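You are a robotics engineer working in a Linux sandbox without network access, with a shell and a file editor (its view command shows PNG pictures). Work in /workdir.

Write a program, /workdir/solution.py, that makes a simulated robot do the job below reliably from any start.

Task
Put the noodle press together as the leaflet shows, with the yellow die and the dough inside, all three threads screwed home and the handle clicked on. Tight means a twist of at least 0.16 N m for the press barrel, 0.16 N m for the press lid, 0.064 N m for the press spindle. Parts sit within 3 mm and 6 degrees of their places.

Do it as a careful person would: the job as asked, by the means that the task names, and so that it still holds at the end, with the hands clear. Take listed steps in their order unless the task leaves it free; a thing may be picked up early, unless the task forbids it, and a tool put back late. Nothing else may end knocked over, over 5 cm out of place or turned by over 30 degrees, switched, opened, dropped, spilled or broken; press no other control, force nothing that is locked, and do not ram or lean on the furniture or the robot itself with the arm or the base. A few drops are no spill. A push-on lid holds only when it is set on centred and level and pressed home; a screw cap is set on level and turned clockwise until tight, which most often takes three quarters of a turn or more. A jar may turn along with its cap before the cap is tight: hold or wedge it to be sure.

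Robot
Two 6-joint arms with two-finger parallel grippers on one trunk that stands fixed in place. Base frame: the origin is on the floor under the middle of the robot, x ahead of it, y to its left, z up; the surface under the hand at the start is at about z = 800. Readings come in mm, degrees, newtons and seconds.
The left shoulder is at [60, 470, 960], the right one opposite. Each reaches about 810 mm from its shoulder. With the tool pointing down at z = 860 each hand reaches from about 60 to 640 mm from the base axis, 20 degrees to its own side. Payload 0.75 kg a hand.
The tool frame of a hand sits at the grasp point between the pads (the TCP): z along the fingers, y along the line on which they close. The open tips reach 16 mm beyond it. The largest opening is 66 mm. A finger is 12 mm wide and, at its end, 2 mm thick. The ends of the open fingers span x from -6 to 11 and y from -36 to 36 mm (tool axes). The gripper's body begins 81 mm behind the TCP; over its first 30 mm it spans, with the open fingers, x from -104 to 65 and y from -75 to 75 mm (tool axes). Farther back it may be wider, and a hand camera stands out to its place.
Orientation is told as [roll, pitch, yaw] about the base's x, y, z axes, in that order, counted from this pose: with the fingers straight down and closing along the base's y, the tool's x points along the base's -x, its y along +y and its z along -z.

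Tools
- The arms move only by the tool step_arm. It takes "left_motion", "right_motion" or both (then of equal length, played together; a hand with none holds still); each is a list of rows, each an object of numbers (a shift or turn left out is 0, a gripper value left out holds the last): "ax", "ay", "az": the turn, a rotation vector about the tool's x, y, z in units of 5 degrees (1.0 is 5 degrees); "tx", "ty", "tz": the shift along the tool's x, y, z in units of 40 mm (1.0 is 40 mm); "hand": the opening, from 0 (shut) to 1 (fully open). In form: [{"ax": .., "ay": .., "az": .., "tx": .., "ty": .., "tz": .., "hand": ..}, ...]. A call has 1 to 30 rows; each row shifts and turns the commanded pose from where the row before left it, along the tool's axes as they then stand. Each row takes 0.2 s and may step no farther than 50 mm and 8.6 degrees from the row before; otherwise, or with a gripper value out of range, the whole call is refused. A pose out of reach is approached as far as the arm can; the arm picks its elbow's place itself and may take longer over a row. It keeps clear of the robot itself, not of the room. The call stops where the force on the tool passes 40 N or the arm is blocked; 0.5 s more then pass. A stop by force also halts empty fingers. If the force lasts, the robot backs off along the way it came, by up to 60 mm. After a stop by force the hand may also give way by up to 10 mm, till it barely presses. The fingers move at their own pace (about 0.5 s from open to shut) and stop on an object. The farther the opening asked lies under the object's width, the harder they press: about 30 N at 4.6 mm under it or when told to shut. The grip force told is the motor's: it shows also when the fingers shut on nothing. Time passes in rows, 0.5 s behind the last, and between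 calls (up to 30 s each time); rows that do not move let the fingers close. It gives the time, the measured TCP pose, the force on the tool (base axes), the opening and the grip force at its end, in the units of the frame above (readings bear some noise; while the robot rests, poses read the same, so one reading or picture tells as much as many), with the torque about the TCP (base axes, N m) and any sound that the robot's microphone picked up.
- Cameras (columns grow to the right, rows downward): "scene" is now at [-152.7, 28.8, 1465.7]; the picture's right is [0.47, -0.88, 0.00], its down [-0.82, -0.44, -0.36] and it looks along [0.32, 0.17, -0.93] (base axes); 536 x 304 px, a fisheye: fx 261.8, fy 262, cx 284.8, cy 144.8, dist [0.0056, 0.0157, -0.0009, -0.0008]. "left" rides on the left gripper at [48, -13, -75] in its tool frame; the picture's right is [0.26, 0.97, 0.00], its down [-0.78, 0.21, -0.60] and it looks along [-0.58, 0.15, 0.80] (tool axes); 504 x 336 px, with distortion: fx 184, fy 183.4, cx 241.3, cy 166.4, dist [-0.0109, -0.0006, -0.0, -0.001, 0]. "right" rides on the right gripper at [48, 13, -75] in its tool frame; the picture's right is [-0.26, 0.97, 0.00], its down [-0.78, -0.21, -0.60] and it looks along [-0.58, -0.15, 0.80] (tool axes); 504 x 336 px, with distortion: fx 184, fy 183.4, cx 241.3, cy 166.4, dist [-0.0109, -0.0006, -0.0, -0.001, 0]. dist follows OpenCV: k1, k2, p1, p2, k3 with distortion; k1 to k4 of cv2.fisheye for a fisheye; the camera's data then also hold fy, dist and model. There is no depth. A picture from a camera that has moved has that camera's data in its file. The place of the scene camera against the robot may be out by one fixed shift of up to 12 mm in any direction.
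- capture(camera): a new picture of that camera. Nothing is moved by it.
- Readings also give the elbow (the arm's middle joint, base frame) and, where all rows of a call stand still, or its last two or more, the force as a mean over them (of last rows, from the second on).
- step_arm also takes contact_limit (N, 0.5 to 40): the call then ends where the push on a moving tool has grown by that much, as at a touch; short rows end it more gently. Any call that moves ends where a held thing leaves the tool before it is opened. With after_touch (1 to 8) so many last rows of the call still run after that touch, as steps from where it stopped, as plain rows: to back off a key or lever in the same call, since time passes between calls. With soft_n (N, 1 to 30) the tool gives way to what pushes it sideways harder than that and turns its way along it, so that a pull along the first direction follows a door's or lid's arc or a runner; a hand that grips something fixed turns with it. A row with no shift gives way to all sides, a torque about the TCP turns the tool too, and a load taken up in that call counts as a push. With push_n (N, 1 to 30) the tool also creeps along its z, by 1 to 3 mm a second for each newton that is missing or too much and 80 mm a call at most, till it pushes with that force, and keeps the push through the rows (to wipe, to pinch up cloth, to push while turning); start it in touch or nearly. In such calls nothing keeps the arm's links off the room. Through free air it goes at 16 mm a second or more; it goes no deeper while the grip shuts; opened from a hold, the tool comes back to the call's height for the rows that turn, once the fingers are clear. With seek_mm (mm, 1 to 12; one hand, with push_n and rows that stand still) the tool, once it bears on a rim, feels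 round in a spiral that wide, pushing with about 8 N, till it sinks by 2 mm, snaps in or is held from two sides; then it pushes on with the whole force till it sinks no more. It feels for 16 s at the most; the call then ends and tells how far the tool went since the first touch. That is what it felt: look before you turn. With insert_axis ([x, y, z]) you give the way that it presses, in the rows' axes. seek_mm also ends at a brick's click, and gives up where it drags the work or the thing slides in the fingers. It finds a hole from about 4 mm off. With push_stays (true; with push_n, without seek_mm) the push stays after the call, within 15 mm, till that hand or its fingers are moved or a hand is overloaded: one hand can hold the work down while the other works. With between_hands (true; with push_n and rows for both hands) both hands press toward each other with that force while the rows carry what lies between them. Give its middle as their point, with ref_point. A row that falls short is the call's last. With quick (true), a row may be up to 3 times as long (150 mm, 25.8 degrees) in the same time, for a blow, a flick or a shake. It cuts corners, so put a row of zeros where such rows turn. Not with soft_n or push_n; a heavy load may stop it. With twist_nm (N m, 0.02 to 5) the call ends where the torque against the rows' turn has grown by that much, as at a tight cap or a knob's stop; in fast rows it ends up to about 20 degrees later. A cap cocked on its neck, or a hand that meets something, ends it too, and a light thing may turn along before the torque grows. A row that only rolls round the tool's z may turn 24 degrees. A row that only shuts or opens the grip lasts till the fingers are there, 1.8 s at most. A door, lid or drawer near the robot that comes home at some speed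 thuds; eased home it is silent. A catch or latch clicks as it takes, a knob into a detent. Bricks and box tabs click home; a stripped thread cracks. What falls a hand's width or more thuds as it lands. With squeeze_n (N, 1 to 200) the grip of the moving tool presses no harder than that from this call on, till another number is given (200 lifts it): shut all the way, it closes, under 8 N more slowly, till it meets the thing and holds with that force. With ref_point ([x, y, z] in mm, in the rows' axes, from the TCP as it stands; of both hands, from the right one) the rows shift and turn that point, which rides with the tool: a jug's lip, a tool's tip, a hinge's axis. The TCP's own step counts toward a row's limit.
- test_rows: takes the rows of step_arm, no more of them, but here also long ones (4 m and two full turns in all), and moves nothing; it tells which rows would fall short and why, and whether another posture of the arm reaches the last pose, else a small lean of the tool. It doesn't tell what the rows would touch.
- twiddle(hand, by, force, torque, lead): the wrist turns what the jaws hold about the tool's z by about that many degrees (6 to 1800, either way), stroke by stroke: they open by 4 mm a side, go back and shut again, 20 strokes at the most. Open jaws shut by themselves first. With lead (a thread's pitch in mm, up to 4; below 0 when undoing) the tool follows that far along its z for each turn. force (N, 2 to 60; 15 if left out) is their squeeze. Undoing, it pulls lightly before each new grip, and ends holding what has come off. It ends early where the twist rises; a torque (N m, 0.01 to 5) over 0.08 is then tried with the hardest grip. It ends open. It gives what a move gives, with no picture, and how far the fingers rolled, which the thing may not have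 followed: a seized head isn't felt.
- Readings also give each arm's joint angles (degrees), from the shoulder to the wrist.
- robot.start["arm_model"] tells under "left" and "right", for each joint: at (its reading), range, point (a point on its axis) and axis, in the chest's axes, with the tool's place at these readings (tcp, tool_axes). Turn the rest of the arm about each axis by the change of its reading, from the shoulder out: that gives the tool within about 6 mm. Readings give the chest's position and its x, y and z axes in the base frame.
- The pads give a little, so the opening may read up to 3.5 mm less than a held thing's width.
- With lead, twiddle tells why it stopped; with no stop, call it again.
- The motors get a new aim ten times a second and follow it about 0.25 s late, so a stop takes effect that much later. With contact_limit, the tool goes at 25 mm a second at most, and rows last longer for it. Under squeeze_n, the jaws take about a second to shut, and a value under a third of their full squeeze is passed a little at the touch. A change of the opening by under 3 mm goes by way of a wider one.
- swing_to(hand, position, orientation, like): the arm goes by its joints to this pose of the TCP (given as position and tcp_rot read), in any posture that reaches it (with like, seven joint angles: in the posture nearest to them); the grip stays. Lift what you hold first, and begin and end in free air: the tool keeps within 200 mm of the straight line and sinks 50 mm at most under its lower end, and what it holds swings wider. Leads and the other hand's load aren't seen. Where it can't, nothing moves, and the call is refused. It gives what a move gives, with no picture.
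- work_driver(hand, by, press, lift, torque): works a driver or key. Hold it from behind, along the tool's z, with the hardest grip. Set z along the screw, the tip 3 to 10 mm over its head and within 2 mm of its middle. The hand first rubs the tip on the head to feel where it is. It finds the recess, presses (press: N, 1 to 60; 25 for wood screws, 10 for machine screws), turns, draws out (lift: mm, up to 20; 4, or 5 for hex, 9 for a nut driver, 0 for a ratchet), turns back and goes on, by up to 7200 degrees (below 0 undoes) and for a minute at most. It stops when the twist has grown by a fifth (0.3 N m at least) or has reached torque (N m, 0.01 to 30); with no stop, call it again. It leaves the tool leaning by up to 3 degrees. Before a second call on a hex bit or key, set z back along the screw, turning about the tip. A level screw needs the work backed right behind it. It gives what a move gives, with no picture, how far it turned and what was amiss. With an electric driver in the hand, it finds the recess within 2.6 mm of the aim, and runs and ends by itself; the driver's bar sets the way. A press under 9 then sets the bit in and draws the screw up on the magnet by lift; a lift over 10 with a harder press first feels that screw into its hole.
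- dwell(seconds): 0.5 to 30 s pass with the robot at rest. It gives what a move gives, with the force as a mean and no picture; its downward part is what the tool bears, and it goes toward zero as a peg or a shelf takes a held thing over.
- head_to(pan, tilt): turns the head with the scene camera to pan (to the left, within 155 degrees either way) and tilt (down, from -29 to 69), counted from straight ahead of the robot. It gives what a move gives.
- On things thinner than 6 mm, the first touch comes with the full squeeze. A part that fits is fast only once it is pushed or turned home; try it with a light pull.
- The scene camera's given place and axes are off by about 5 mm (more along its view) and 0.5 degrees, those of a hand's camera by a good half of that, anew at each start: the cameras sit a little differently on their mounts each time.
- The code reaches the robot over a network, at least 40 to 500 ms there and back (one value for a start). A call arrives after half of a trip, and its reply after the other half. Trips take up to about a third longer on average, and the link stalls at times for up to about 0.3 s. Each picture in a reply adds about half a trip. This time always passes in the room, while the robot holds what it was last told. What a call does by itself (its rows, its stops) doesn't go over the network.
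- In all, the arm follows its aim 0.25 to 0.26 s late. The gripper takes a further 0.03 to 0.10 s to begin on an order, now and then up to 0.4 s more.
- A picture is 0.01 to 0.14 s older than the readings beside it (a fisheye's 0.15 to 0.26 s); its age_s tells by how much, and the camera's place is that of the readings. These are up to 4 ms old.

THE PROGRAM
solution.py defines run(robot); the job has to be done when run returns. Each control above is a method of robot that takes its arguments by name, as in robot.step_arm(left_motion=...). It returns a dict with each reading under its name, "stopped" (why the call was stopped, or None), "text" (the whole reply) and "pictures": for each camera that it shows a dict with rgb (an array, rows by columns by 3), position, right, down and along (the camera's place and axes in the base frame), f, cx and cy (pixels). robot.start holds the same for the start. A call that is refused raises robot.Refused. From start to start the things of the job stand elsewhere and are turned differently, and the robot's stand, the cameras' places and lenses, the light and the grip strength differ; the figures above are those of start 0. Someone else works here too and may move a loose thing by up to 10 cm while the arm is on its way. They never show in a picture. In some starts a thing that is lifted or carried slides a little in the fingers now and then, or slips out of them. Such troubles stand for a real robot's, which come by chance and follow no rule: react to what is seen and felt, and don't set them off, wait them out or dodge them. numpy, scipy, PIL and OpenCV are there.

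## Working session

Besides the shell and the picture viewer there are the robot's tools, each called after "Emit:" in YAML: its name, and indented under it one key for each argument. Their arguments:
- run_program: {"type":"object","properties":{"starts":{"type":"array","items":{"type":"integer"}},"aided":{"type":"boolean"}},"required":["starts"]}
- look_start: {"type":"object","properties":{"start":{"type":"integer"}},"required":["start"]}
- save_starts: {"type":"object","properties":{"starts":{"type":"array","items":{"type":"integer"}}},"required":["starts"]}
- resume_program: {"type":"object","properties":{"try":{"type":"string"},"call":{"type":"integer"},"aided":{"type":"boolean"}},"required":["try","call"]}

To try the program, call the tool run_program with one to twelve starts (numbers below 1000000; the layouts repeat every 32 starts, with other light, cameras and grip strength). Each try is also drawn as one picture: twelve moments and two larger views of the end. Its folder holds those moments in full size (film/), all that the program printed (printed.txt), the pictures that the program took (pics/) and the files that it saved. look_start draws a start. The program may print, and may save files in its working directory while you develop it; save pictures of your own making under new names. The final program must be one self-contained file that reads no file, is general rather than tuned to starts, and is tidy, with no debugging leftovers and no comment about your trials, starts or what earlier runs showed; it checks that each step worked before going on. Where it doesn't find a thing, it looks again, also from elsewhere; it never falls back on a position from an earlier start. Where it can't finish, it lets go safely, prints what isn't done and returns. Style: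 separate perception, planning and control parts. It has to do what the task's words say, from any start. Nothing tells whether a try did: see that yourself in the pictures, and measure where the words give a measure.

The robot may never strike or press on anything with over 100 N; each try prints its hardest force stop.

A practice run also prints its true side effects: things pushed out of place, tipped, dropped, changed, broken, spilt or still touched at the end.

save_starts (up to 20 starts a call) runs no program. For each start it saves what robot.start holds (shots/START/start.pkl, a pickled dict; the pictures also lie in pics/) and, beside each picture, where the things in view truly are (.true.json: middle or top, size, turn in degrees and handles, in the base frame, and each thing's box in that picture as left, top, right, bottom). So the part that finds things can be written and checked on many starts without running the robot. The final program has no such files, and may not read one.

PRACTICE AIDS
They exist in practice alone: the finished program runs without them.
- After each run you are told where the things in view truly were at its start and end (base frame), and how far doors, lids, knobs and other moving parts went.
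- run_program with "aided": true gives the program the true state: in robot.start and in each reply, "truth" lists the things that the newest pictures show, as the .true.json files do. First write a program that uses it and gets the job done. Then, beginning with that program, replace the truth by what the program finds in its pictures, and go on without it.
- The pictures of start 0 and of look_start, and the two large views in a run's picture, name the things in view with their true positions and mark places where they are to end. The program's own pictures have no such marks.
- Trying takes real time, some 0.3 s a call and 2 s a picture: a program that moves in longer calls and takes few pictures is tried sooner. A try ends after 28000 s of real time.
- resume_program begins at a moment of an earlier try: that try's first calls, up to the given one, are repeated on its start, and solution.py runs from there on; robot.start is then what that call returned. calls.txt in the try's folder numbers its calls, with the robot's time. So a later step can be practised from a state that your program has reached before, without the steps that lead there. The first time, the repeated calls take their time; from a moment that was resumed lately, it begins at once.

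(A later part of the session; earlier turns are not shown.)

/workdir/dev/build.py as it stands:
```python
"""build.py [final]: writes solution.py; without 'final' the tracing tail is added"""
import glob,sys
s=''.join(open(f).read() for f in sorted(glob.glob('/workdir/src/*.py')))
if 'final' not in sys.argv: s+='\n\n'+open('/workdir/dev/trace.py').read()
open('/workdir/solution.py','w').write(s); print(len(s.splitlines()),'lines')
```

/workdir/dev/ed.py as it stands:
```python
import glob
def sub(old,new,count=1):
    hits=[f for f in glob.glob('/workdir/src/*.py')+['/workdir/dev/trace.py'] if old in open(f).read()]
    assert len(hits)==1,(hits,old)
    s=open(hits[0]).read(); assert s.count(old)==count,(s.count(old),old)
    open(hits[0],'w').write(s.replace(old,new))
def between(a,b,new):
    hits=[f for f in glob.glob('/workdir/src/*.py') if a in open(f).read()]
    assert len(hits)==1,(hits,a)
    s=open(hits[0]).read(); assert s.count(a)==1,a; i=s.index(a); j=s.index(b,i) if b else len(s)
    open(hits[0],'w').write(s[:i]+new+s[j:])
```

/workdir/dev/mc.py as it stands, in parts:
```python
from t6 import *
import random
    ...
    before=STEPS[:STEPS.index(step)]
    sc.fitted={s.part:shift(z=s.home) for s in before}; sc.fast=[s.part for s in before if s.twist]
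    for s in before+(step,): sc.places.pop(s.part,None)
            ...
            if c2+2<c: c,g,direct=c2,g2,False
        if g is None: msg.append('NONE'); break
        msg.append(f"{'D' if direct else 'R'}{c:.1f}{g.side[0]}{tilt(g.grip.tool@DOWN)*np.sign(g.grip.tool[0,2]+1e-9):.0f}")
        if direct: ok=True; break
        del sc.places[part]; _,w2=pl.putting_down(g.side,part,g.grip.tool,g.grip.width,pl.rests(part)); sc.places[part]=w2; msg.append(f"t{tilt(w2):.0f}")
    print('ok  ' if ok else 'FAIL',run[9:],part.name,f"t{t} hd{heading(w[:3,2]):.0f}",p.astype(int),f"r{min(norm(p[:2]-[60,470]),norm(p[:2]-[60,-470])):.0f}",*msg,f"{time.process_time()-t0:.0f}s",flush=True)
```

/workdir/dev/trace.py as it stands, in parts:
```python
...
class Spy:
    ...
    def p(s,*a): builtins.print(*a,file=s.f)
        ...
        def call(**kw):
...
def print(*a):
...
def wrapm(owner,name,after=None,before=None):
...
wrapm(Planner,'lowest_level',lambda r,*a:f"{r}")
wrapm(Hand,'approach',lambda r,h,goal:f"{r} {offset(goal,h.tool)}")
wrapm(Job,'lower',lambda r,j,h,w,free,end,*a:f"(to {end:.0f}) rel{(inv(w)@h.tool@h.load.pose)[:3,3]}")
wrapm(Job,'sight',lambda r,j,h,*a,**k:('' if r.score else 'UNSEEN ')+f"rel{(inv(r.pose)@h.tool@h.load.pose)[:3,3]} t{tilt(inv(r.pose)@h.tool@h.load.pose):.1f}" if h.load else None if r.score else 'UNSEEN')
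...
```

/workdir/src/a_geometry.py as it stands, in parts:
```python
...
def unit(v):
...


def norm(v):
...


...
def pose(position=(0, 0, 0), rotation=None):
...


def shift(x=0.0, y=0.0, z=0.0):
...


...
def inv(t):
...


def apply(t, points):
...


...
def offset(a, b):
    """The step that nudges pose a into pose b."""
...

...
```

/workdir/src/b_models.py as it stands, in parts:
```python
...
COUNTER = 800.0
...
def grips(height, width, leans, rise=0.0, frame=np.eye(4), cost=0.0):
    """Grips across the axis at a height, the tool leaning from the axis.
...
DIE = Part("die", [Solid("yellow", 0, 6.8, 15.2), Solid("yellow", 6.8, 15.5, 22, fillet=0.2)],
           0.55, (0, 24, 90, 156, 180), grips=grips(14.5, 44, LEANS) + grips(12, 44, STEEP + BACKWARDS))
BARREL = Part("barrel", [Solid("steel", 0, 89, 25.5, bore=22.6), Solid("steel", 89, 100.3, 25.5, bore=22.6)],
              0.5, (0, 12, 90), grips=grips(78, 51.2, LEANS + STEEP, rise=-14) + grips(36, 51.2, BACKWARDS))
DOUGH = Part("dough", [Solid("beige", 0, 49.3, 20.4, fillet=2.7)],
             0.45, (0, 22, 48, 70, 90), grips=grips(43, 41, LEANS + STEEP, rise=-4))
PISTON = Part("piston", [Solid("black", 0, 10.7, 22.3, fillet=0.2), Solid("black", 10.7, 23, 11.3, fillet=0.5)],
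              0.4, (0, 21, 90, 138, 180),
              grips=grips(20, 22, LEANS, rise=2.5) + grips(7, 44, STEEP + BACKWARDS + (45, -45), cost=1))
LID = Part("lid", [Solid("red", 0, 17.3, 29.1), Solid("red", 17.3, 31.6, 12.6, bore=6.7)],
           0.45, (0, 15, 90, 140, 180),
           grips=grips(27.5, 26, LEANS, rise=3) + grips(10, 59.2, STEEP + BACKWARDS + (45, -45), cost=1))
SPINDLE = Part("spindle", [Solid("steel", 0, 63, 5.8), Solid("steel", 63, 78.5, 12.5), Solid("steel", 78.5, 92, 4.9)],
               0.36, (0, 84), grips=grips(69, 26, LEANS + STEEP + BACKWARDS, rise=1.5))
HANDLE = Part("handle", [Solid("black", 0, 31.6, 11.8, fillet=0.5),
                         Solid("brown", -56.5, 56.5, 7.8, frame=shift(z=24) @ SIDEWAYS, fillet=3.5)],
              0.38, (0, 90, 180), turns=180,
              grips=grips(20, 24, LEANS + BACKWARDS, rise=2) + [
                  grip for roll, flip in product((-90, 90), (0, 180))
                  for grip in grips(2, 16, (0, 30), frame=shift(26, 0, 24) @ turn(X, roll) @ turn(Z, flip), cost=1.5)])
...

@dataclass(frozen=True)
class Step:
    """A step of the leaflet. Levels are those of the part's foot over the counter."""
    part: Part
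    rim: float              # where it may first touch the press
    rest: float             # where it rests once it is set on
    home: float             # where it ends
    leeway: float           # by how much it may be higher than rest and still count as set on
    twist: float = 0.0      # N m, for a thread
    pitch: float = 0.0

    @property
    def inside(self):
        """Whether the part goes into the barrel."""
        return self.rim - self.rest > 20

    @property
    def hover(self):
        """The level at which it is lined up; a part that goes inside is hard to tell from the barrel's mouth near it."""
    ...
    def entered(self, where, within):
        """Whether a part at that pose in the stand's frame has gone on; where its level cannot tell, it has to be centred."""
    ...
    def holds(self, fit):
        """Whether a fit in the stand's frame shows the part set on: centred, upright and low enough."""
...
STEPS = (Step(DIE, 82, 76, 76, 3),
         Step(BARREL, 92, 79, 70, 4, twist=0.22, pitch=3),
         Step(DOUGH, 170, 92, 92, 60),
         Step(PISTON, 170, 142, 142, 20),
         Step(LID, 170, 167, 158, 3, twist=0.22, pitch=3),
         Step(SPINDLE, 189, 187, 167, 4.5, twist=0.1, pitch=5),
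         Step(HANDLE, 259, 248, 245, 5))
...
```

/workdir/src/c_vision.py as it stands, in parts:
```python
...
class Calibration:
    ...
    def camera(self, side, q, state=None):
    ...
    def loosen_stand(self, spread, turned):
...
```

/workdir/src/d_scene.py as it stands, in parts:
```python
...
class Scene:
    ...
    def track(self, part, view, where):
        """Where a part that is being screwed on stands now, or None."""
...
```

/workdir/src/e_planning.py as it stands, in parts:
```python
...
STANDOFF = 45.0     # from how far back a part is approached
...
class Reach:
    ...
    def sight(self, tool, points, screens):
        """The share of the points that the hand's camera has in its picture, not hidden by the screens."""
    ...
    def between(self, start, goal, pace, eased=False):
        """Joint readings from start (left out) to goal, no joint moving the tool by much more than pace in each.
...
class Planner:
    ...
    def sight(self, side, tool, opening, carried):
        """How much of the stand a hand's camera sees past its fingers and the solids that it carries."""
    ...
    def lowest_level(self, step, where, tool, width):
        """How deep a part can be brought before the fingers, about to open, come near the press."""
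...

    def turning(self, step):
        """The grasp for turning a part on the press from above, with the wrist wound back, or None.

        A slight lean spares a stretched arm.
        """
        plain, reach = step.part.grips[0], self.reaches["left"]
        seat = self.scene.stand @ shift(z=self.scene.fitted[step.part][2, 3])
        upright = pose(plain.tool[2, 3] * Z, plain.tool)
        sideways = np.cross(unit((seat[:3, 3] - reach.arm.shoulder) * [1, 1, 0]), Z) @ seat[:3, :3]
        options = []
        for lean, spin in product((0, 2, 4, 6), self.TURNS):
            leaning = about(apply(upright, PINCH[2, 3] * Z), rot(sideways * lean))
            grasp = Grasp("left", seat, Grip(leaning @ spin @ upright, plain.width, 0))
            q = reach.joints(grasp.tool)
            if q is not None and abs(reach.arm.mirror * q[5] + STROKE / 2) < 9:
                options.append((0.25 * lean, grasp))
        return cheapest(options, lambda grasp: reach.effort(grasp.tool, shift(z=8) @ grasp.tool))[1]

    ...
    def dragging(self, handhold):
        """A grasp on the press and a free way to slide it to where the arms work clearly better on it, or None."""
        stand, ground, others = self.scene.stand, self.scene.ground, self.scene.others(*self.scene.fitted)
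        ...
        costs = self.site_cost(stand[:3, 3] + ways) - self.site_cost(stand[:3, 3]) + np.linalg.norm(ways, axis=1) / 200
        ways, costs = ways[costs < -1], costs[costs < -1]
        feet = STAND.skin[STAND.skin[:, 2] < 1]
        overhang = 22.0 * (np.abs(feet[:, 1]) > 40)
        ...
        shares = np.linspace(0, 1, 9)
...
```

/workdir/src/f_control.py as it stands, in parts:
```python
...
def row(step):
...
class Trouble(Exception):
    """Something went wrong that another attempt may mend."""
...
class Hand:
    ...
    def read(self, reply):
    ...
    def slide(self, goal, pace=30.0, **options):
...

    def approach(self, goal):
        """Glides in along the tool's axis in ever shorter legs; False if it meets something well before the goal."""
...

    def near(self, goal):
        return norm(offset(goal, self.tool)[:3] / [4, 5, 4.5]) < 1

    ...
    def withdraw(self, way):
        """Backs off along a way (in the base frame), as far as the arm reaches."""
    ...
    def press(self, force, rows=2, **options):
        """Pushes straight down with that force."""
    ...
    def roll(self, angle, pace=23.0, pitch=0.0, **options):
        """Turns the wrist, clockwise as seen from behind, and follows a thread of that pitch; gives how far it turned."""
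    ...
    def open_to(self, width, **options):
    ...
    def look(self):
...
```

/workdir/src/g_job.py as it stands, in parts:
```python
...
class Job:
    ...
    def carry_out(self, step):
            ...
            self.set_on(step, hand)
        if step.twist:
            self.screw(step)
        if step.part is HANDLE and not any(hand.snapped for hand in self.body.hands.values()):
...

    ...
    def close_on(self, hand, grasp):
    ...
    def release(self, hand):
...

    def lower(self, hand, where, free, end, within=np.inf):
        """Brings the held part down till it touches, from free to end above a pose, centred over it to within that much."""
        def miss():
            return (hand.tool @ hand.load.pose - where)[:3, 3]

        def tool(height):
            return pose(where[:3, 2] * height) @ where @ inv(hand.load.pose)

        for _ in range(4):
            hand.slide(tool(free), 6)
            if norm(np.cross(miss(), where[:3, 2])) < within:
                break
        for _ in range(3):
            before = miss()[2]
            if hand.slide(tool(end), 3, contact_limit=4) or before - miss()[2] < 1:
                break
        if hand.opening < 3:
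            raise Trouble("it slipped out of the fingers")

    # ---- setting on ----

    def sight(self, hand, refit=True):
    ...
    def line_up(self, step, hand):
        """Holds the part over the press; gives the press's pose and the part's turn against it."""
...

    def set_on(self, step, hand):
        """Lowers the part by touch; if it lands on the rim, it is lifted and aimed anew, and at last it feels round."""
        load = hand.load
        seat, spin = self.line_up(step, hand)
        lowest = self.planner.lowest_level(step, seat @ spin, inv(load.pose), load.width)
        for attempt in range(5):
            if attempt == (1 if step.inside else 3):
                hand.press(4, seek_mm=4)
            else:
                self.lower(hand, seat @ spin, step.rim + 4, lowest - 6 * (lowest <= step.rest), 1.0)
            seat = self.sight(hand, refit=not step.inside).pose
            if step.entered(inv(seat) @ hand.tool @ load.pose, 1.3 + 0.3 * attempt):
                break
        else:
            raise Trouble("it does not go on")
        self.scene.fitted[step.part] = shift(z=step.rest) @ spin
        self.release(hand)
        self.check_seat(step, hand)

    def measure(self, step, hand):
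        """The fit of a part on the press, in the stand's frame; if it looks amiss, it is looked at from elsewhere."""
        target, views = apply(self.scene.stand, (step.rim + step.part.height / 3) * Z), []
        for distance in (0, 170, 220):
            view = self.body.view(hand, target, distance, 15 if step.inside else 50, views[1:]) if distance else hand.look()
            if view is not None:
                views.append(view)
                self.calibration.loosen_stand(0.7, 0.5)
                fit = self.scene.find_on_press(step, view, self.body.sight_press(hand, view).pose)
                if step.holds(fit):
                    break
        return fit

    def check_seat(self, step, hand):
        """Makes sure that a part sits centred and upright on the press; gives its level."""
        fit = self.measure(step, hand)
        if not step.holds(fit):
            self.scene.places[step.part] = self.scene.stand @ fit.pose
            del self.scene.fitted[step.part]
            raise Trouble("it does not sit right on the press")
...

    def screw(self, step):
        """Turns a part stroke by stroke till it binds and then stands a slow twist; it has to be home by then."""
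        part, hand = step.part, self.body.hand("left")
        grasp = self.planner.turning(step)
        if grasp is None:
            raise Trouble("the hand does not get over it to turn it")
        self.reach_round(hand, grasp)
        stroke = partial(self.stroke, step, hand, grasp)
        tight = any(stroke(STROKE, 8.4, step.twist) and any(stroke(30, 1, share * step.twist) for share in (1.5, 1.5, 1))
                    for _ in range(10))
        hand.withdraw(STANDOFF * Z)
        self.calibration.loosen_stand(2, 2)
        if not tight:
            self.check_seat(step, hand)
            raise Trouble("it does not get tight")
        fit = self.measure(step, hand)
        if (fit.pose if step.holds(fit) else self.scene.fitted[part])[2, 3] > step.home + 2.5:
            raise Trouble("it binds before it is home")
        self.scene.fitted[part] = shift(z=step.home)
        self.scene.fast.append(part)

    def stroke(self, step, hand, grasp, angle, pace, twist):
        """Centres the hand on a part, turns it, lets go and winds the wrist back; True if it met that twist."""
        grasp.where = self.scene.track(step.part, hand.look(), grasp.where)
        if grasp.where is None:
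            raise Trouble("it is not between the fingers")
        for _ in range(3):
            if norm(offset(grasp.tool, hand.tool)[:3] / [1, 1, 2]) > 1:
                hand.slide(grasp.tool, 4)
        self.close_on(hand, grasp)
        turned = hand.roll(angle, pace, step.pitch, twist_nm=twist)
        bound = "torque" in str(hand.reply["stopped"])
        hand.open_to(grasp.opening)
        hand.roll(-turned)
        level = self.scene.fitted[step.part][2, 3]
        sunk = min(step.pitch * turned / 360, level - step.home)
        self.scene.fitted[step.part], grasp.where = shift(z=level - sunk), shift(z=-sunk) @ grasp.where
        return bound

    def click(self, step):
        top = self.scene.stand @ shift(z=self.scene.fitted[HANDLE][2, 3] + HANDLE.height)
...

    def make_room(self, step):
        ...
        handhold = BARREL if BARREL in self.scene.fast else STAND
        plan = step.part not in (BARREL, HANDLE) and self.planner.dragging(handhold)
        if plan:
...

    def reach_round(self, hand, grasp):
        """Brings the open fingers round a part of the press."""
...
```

```bash
cd /workdir; for r in 12 14 0 18; do for p in barrel spindle; do echo -n "$r $p: "; dev/l 026_start$r 400 | sed -n "/screw $p/,/carry_out/p" | grep -o 'twist_n: [0-9.]*\|T \[[-0-9. ]*\] o [0-9.]*\|STOP[0-9]*: the torque\|track [a-z]* .* y[-0-9]* z[0-9]*' | sed 's/track .* y/| y/; s/twist_n: /tw/; s/T \[[-0-9.]* [-0-9.]* /T/; s/\] o / o/; s/: the torque//' | tr '\n' ' ' | cut -c1-420; echo; done; done; for r in 12 14 0; do echo -n "$r lid: "; dev/l 026_start$r 400 | sed -n "/screw lid/,/carry_out/p" | grep -o 'twist_n: [0-9.]*\|T \[[-0-9. ]*\] o [0-9.]*\|STOP[0-9]*: the torque\|track [a-z]* .* y[-0-9]* z[0-9]*' | sed 's/track .* y/| y/; s/twist_n: /tw/; s/T \[[-0-9.]* [-0-9.]*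 /T/; s/\] o / o/; s/: the torque//' | tr '\n' ' ' | cut -c1-520; echo; done; python3 dev/sh.py 026_start14 22 55 56 57
```

```text
12 barrel: | y118 z79 tw0.22 T0.04 o51.1 | y-134 z77 tw0.22 T0.06 o50.4 | y-26 z75 tw0.22 T0.03 o50.4 | y83 z73 tw0.22 T0 o50.6 | y-165 z71 tw0.22 T-0.3 o51.1 STOP9 | y129 z70 tw0.33 T0.03 o50.6 STOP17 

12 spindle: | y-152 z187 tw0.1 T0.05 o24.6 | y-43 z183 tw0.1 T0.05 o24.8 | y65 z180 tw0.1 T0.01 o24.4 | y174 z176 tw0.1 T0.01 o24.6 | y-77 z173 tw0.1 T0 o24.8 | y31 z169 tw0.1 T-0.12 o24.4 STOP22 | y-147 z167 tw0.15 T0.04 o24.4 STOP10 

14 barrel: | y101 z79 tw0.22 T0.03 o50.4 | y-151 z77 tw0.22 T0.05 o50.4 | y-41 z75 tw0.22 T0.05 o50.4 | y69 z73 tw0.22 T0 o51.1 | y178 z71 tw0.22 T-0.3 o51.1 STOP10 | y107 z70 tw0.33 T0.03 o50.9 STOP8 

14 spindle: | y-44 z187 tw0.1 T0.05 o24.5 | y64 z183 tw0.1 T0 o24.7 | y173 z180 tw0.1 T0.03 o24.7 | y-80 z176 tw0.1 T0.01 o24.5 | y30 z173 tw0.1 T0.07 o25 | y138 z169 tw0.1 T-0.04 o24.5 STOP25 | y-59 z167 tw0.15 T0.04 o25 STOP4 

0 barrel: | y138 z79 tw0.22 T0.04 o50.5 | y-115 z77 tw0.22 T0.09 o50.5 | y-5 z75 tw0.22 T0.05 o51 | y105 z73 tw0.22 T0.06 o51.1 | y-145 z71 tw0.22 T-0.3 o51.3 STOP12 | y125 z70 tw0.33 T-0.03 o51.3 STOP11 

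0 spindle: 
18 barrel: | y80 z79 tw0.22 T0.02 o50.6 | y-168 z77 tw0.22 T0.04 o50.9 | y-57 z75 tw0.22 T0.04 o51.2 | y53 z73 tw0.22 T0.04 o51.2 | y161 z71 tw0.22 T-0.29 o51.2 STOP10 | y86 z70 tw0.33 T0.04 o50.6 STOP13 

18 spindle: | y33 z187 tw0.1 T0.05 o24.6 | y141 z183 tw0.1 T-0.02 o24.3 | y-110 z180 tw0.1 T0.03 o25 | y0 z176 tw0.1 T0 o24.3 | y103 z173 tw0.1 T0.01 o24.6 | y-147 z169 tw0.1 T-0.12 o25 STOP23 | y34 z167 tw0.15 T-0.02 o25 STOP4 

12 lid: | y147 z167 tw0.22 T0.12 o23.2 | y-104 z167 tw0.22 T0.02 o25.1 | y4 z167 tw0.22 T0.03 o23.2 | y118 z165 tw0.22 T0.08 o24.8 | y-135 z163 tw0.22 T0.02 o23.2 | y-17 z161 tw0.22 T0.05 o25.1 | y92 z158 tw0.22 T-0.22 o23.2 STOP5 | y66 z158 tw0.33 T0.08 o24.2 STOP27 

14 lid: | y35 z151 tw0.22 T0.06 o23.3 | y55 z167 tw0.22 T0.05 o23.3 | y162 z165 tw0.22 T0.04 o25 | y-90 z163 tw0.22 T0.06 o23.5 | y-125 z163 tw0.22 T0.03 o23.5 | y-16 z161 tw0.22 T0.06 o25.2 | y92 z159 tw0.22 T-0.21 o23.3 STOP7 | y45 z158 tw0.33 T-0.02 o23.5 STOP24 

0 lid: | y71 z167 tw0.22 T0.03 o25 | y179 z165 tw0.22 T0.02 o23.3 | y-62 z163 tw0.22 T0.05 o25.1 | y46 z161 tw0.22 T0.05 o23.4 | y161 z159 tw0.22 T-0.2 o25.2 STOP11 | y80 z158 tw0.33 T0.31 o23.4 | y73 z158 tw0.33 T0.04 o23.4 STOP30 
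```

View /workdir/dev/m.png

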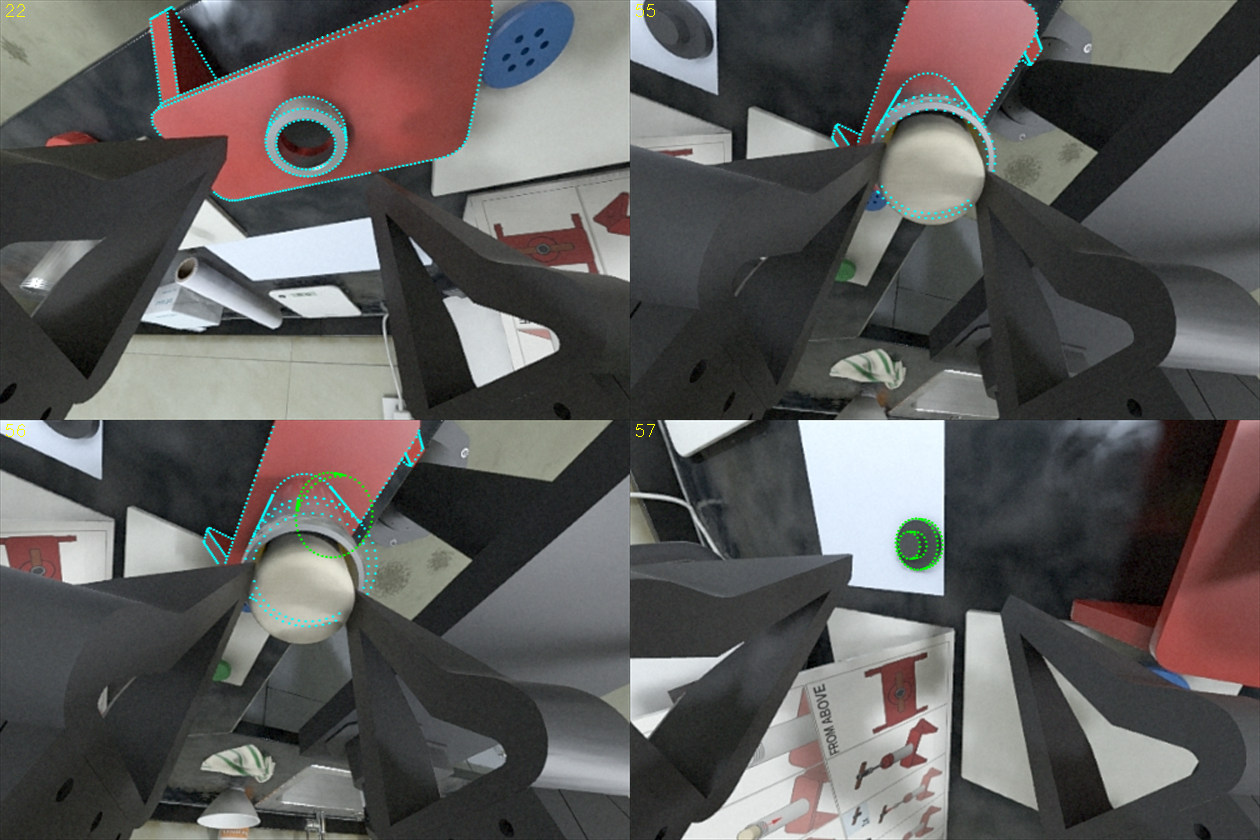

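```bash
cd /workdir; cat > /tmp/e4.py <<'E'
import sys; sys.path.insert(0,'/workdir/dev')
from ed import *
sub('''@dataclass(frozen=True)
class Step:''','''@dataclass(frozen=True)
class Thread:
    """How a part is screwed on."""
    pitch: float
    binding: float          # the twist (N m) at which running it down ends
    tight: float            # the twist to which it is then tightened
    wrench: Grip            # the grip for that


@dataclass(frozen=True)
class Step:''')
sub('''    twist: float = 0.0      # N m, for a thread
    pitch: float = 0.0
''','''    thread: Thread = None
''')
sub("4, twist=0.22, pitch=3),\n         Step(DOUGH","4, Thread(3, 0.22, 0.35, BARREL.grips[0])),\n         Step(DOUGH")
sub("3, twist=0.22, pitch=3),","3, Thread(3, 0.18, 0.35, grips(10, 59.2, [0])[0])),")
sub("4.5, twist=0.1, pitch=5),","4.5, Thread(5, 0.1, 0.16, SPINDLE.grips[0])),")
sub("        if step.twist:\n","        if step.thread:\n")
sub("    def turning(self, step):","    def turning(self, part, plain):")
sub('''        plain, reach = step.part.grips[0], self.reaches["left"]
        seat = self.scene.stand @ shift(z=self.scene.fitted[step.part][2, 3])''','''        reach = self.reaches["left"]
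        seat = self.scene.stand @ shift(z=self.scene.fitted[part][2, 3])''')
between("    def approach(self, goal):","    def near(self, goal):",'''    def feel(self, goal, force):
        """Moves to a pose unless it meets something; the joints' friction also stops it, so each stop is put to the test."""
        for _ in range(8):
            if self.slide(goal, 3, contact_limit=force) or norm(left := (goal - self.tool)[:3, 3]) < 2:
                return True
            if self.bears(4 * unit(left)):
                break
        return False

    def bears(self, way):
        """Whether the hand fails to follow a short way further; if so, the strain is taken off again."""
        start = self.tool
        self.slide(pose(way) @ start, 4)
        if (self.tool - start)[:3, 3] @ unit(way) > 1.2:
            return False
        self.call([row(np.r_[-way @ start[:3, :3], 0, 0, 0])])
        return True

    def approach(self, goal):
        """Glides in along the tool's axis in ever shorter legs; False if it meets something well before the goal."""
        if self.slide(goal @ shift(z=-25), 12):
            all(self.feel(goal @ shift(z=-gap), 6) for gap in (10, 3, 0))
        return self.near(goal)

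''')
between("    def lower(self, hand, where, free, end, within=np.inf):","    # ---- setting on ----",'''    def lower(self, hand, where, free, end, within=np.inf):
        """Brings the held part down till it touches, from free to end above a pose, centred over it to within that much.

        Gives how high above that pose it ends.
        """
        def miss():
            return (hand.tool @ hand.load.pose - where)[:3, 3]

        def tool(height):
            return pose(where[:3, 2] * height) @ where @ inv(hand.load.pose)

        for _ in range(4):
            hand.slide(tool(free), 6)
            if norm(np.cross(miss(), where[:3, 2])) < within:
                break
        hand.feel(tool(end), 4)
        if hand.opening < 3:
            raise Trouble("it slipped out of the fingers")
        return miss()[2]

''')
between("    def set_on(self, step, hand):","    def measure(self, step, hand):",'''    def set_on(self, step, hand):
        seat, spin = self.line_up(step, hand)
        if not (self.find_hole if step.part is SPINDLE else self.insert)(step, hand, seat, spin):
            raise Trouble("it does not go on")
        self.scene.fitted[step.part] = shift(z=step.rest) @ spin
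        self.release(hand)
        self.check_seat(step, hand)

    def insert(self, step, hand, seat, spin):
        """Lowers the part by touch; if it lands on the rim, it is lifted and aimed anew, and at last it feels round."""
        load = hand.load
        lowest = self.planner.lowest_level(step, seat @ spin, inv(load.pose), load.width)
        for attempt in range(5):
            if attempt == (2 if step.inside else 3):
                hand.press(4, seek_mm=4)
            else:
                self.lower(hand, seat @ spin, step.rim + 4, lowest - 6 * (lowest <= step.rest), 1.0)
            seat = self.sight(hand, refit=not step.inside).pose
            where = inv(seat) @ hand.tool @ load.pose
            if step.entered(where, 1.3 + 0.3 * attempt):
                if step.inside and where[2, 3] < lowest - 1.5:
                    hand.withdraw((lowest - where[2, 3]) * Z)
                return True
        return False

    def find_hole(self, step, hand, seat, spin):
        """For a part that goes in too little to see it: it has to get lower than on the rim beside the hole."""
        sideways = unit(hand.tool[:3, 1] * [1, 1, 0])
        away = unit((apply(seat, step.rim * Z) - self.calibration.camera(hand.side, hand.q)[:3, 3]) * [1, 1, 0])

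        def level(way):
            return self.lower(hand, pose(way) @ seat @ spin, step.rim + 4, step.rest - 6, 0.8)

        rim = level(4.5 * sideways)
        return any(level((ahead + 0.7) * away + aside * sideways) < rim - 1.2
                   for ahead, aside in ((0, 0), (1.5, 0), (-1.5, 0), (0, -1.5), (0, 1.5), (0, 0)))

''')
between("    def screw(self, step):","    def click(self, step):",'''    def screw(self, step):
        """Runs a part down its thread till it binds and tightens it slowly; it has to be home by then."""
        part, thread, hand = step.part, step.thread, self.body.hand("left")
        if not (self.turn(step, hand, part.grips[0], 8.4, thread.binding)
                and self.turn(step, hand, thread.wrench, 1, thread.tight)):
            self.check_seat(step, hand)
            raise Trouble("it does not get tight")
        fit = self.measure(step, hand)
        if (fit.pose if step.holds(fit) else self.scene.fitted[part])[2, 3] > step.home + 2.5:
            raise Trouble("it binds before it is home")
        self.scene.fitted[part] = shift(z=step.home)
        self.scene.fast.append(part)

    def turn(self, step, hand, grip, pace, twist):
        """Turns a part stroke by stroke, at pace degrees a row; True if it met that twist."""
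        grasp = self.planner.turning(step.part, grip)
        if grasp is None:
            raise Trouble("the hand does not get over it to turn it")
        self.reach_round(hand, grasp)
        for _ in range(10):
            self.centre(step, hand, grasp)
            self.close_on(hand, grasp)
            turned = hand.roll(30 * pace, pace, step.thread.pitch, twist_nm=twist)
            bound = "torque" in str(hand.reply["stopped"])
            hand.open_to(grasp.opening)
            grasp.where = shift(z=-step.thread.pitch * turned / 360) @ grasp.where
            self.scene.fitted[step.part] = shift(z=np.clip(grasp.where[2, 3] - COUNTER, step.home, step.rest))
            if bound:
                break
            hand.roll(-turned)
        hand.withdraw(STANDOFF * Z)
        self.calibration.loosen_stand(1.5, 1.5)
        return bound

    def centre(self, step, hand, grasp):
        """Brings the open fingers evenly round a part on its thread."""
        grasp.where = self.scene.track(step.part, hand.look(), grasp.where)
        if grasp.where is None:
            raise Trouble("it is not between the fingers")
        for _ in range(3):
            if norm(offset(grasp.tool, hand.tool)[:3] / [1, 1, 2]) > 1:
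                hand.slide(grasp.tool, 4)

''')
sub("plan = step.part not in (BARREL, HANDLE) and","plan = step.part in (DIE, DOUGH, PISTON, LID) and")
sub("        ways, costs = ways[costs < -1], costs[costs < -1]\n","        ways, costs = ways[costs < -1.5], costs[costs < -1.5]\n")
sub("""f"(to {end:.0f}) rel""","""f"{r:.1f} (to {end:.0f}) rel""")
sub("wrapm(Hand,'approach'","wrapm(Hand,'bears',lambda r,h,w:f'{r} z{h.tool[2,3]:.1f}',before=None)\nwrapm(Hand,'approach'")
E
python3 /tmp/e4.py; python3 dev/build.py; sed -i 's/if s.twist/if s.thread/' dev/mc.py
python3 - <<'E'
import re
s=open('/workdir/dev/mc.py').read()
s=s.replace("from t6 import *","from why import *")
s=s.replace("        if g is None: msg.append('NONE'); break","        if g is None:\n            msg.append('NONE'); pickle.dump((run,i,step.part.name,{p.name:x for p,x in sc.places.items()}),open(f'/tmp/mc_{sys.argv[1]}_{k}.pkl','wb')); break")
s=s.replace("print('ok  ' if ok else 'FAIL',","print('ok  ' if ok else 'FAIL',k,")
open('/workdir/dev/mc.py','w').write(s)
E
grep -v FAIL dev/mc1.txt | awk '{print NF-9}' | sort | uniq -c; sed -n '/def rests/,/def relay/p' src/e_planning.py >/dev/null
```

```text
2428 lines
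    106 2
     58 3
     16 4
     18 5
      2 6
      4 7
```

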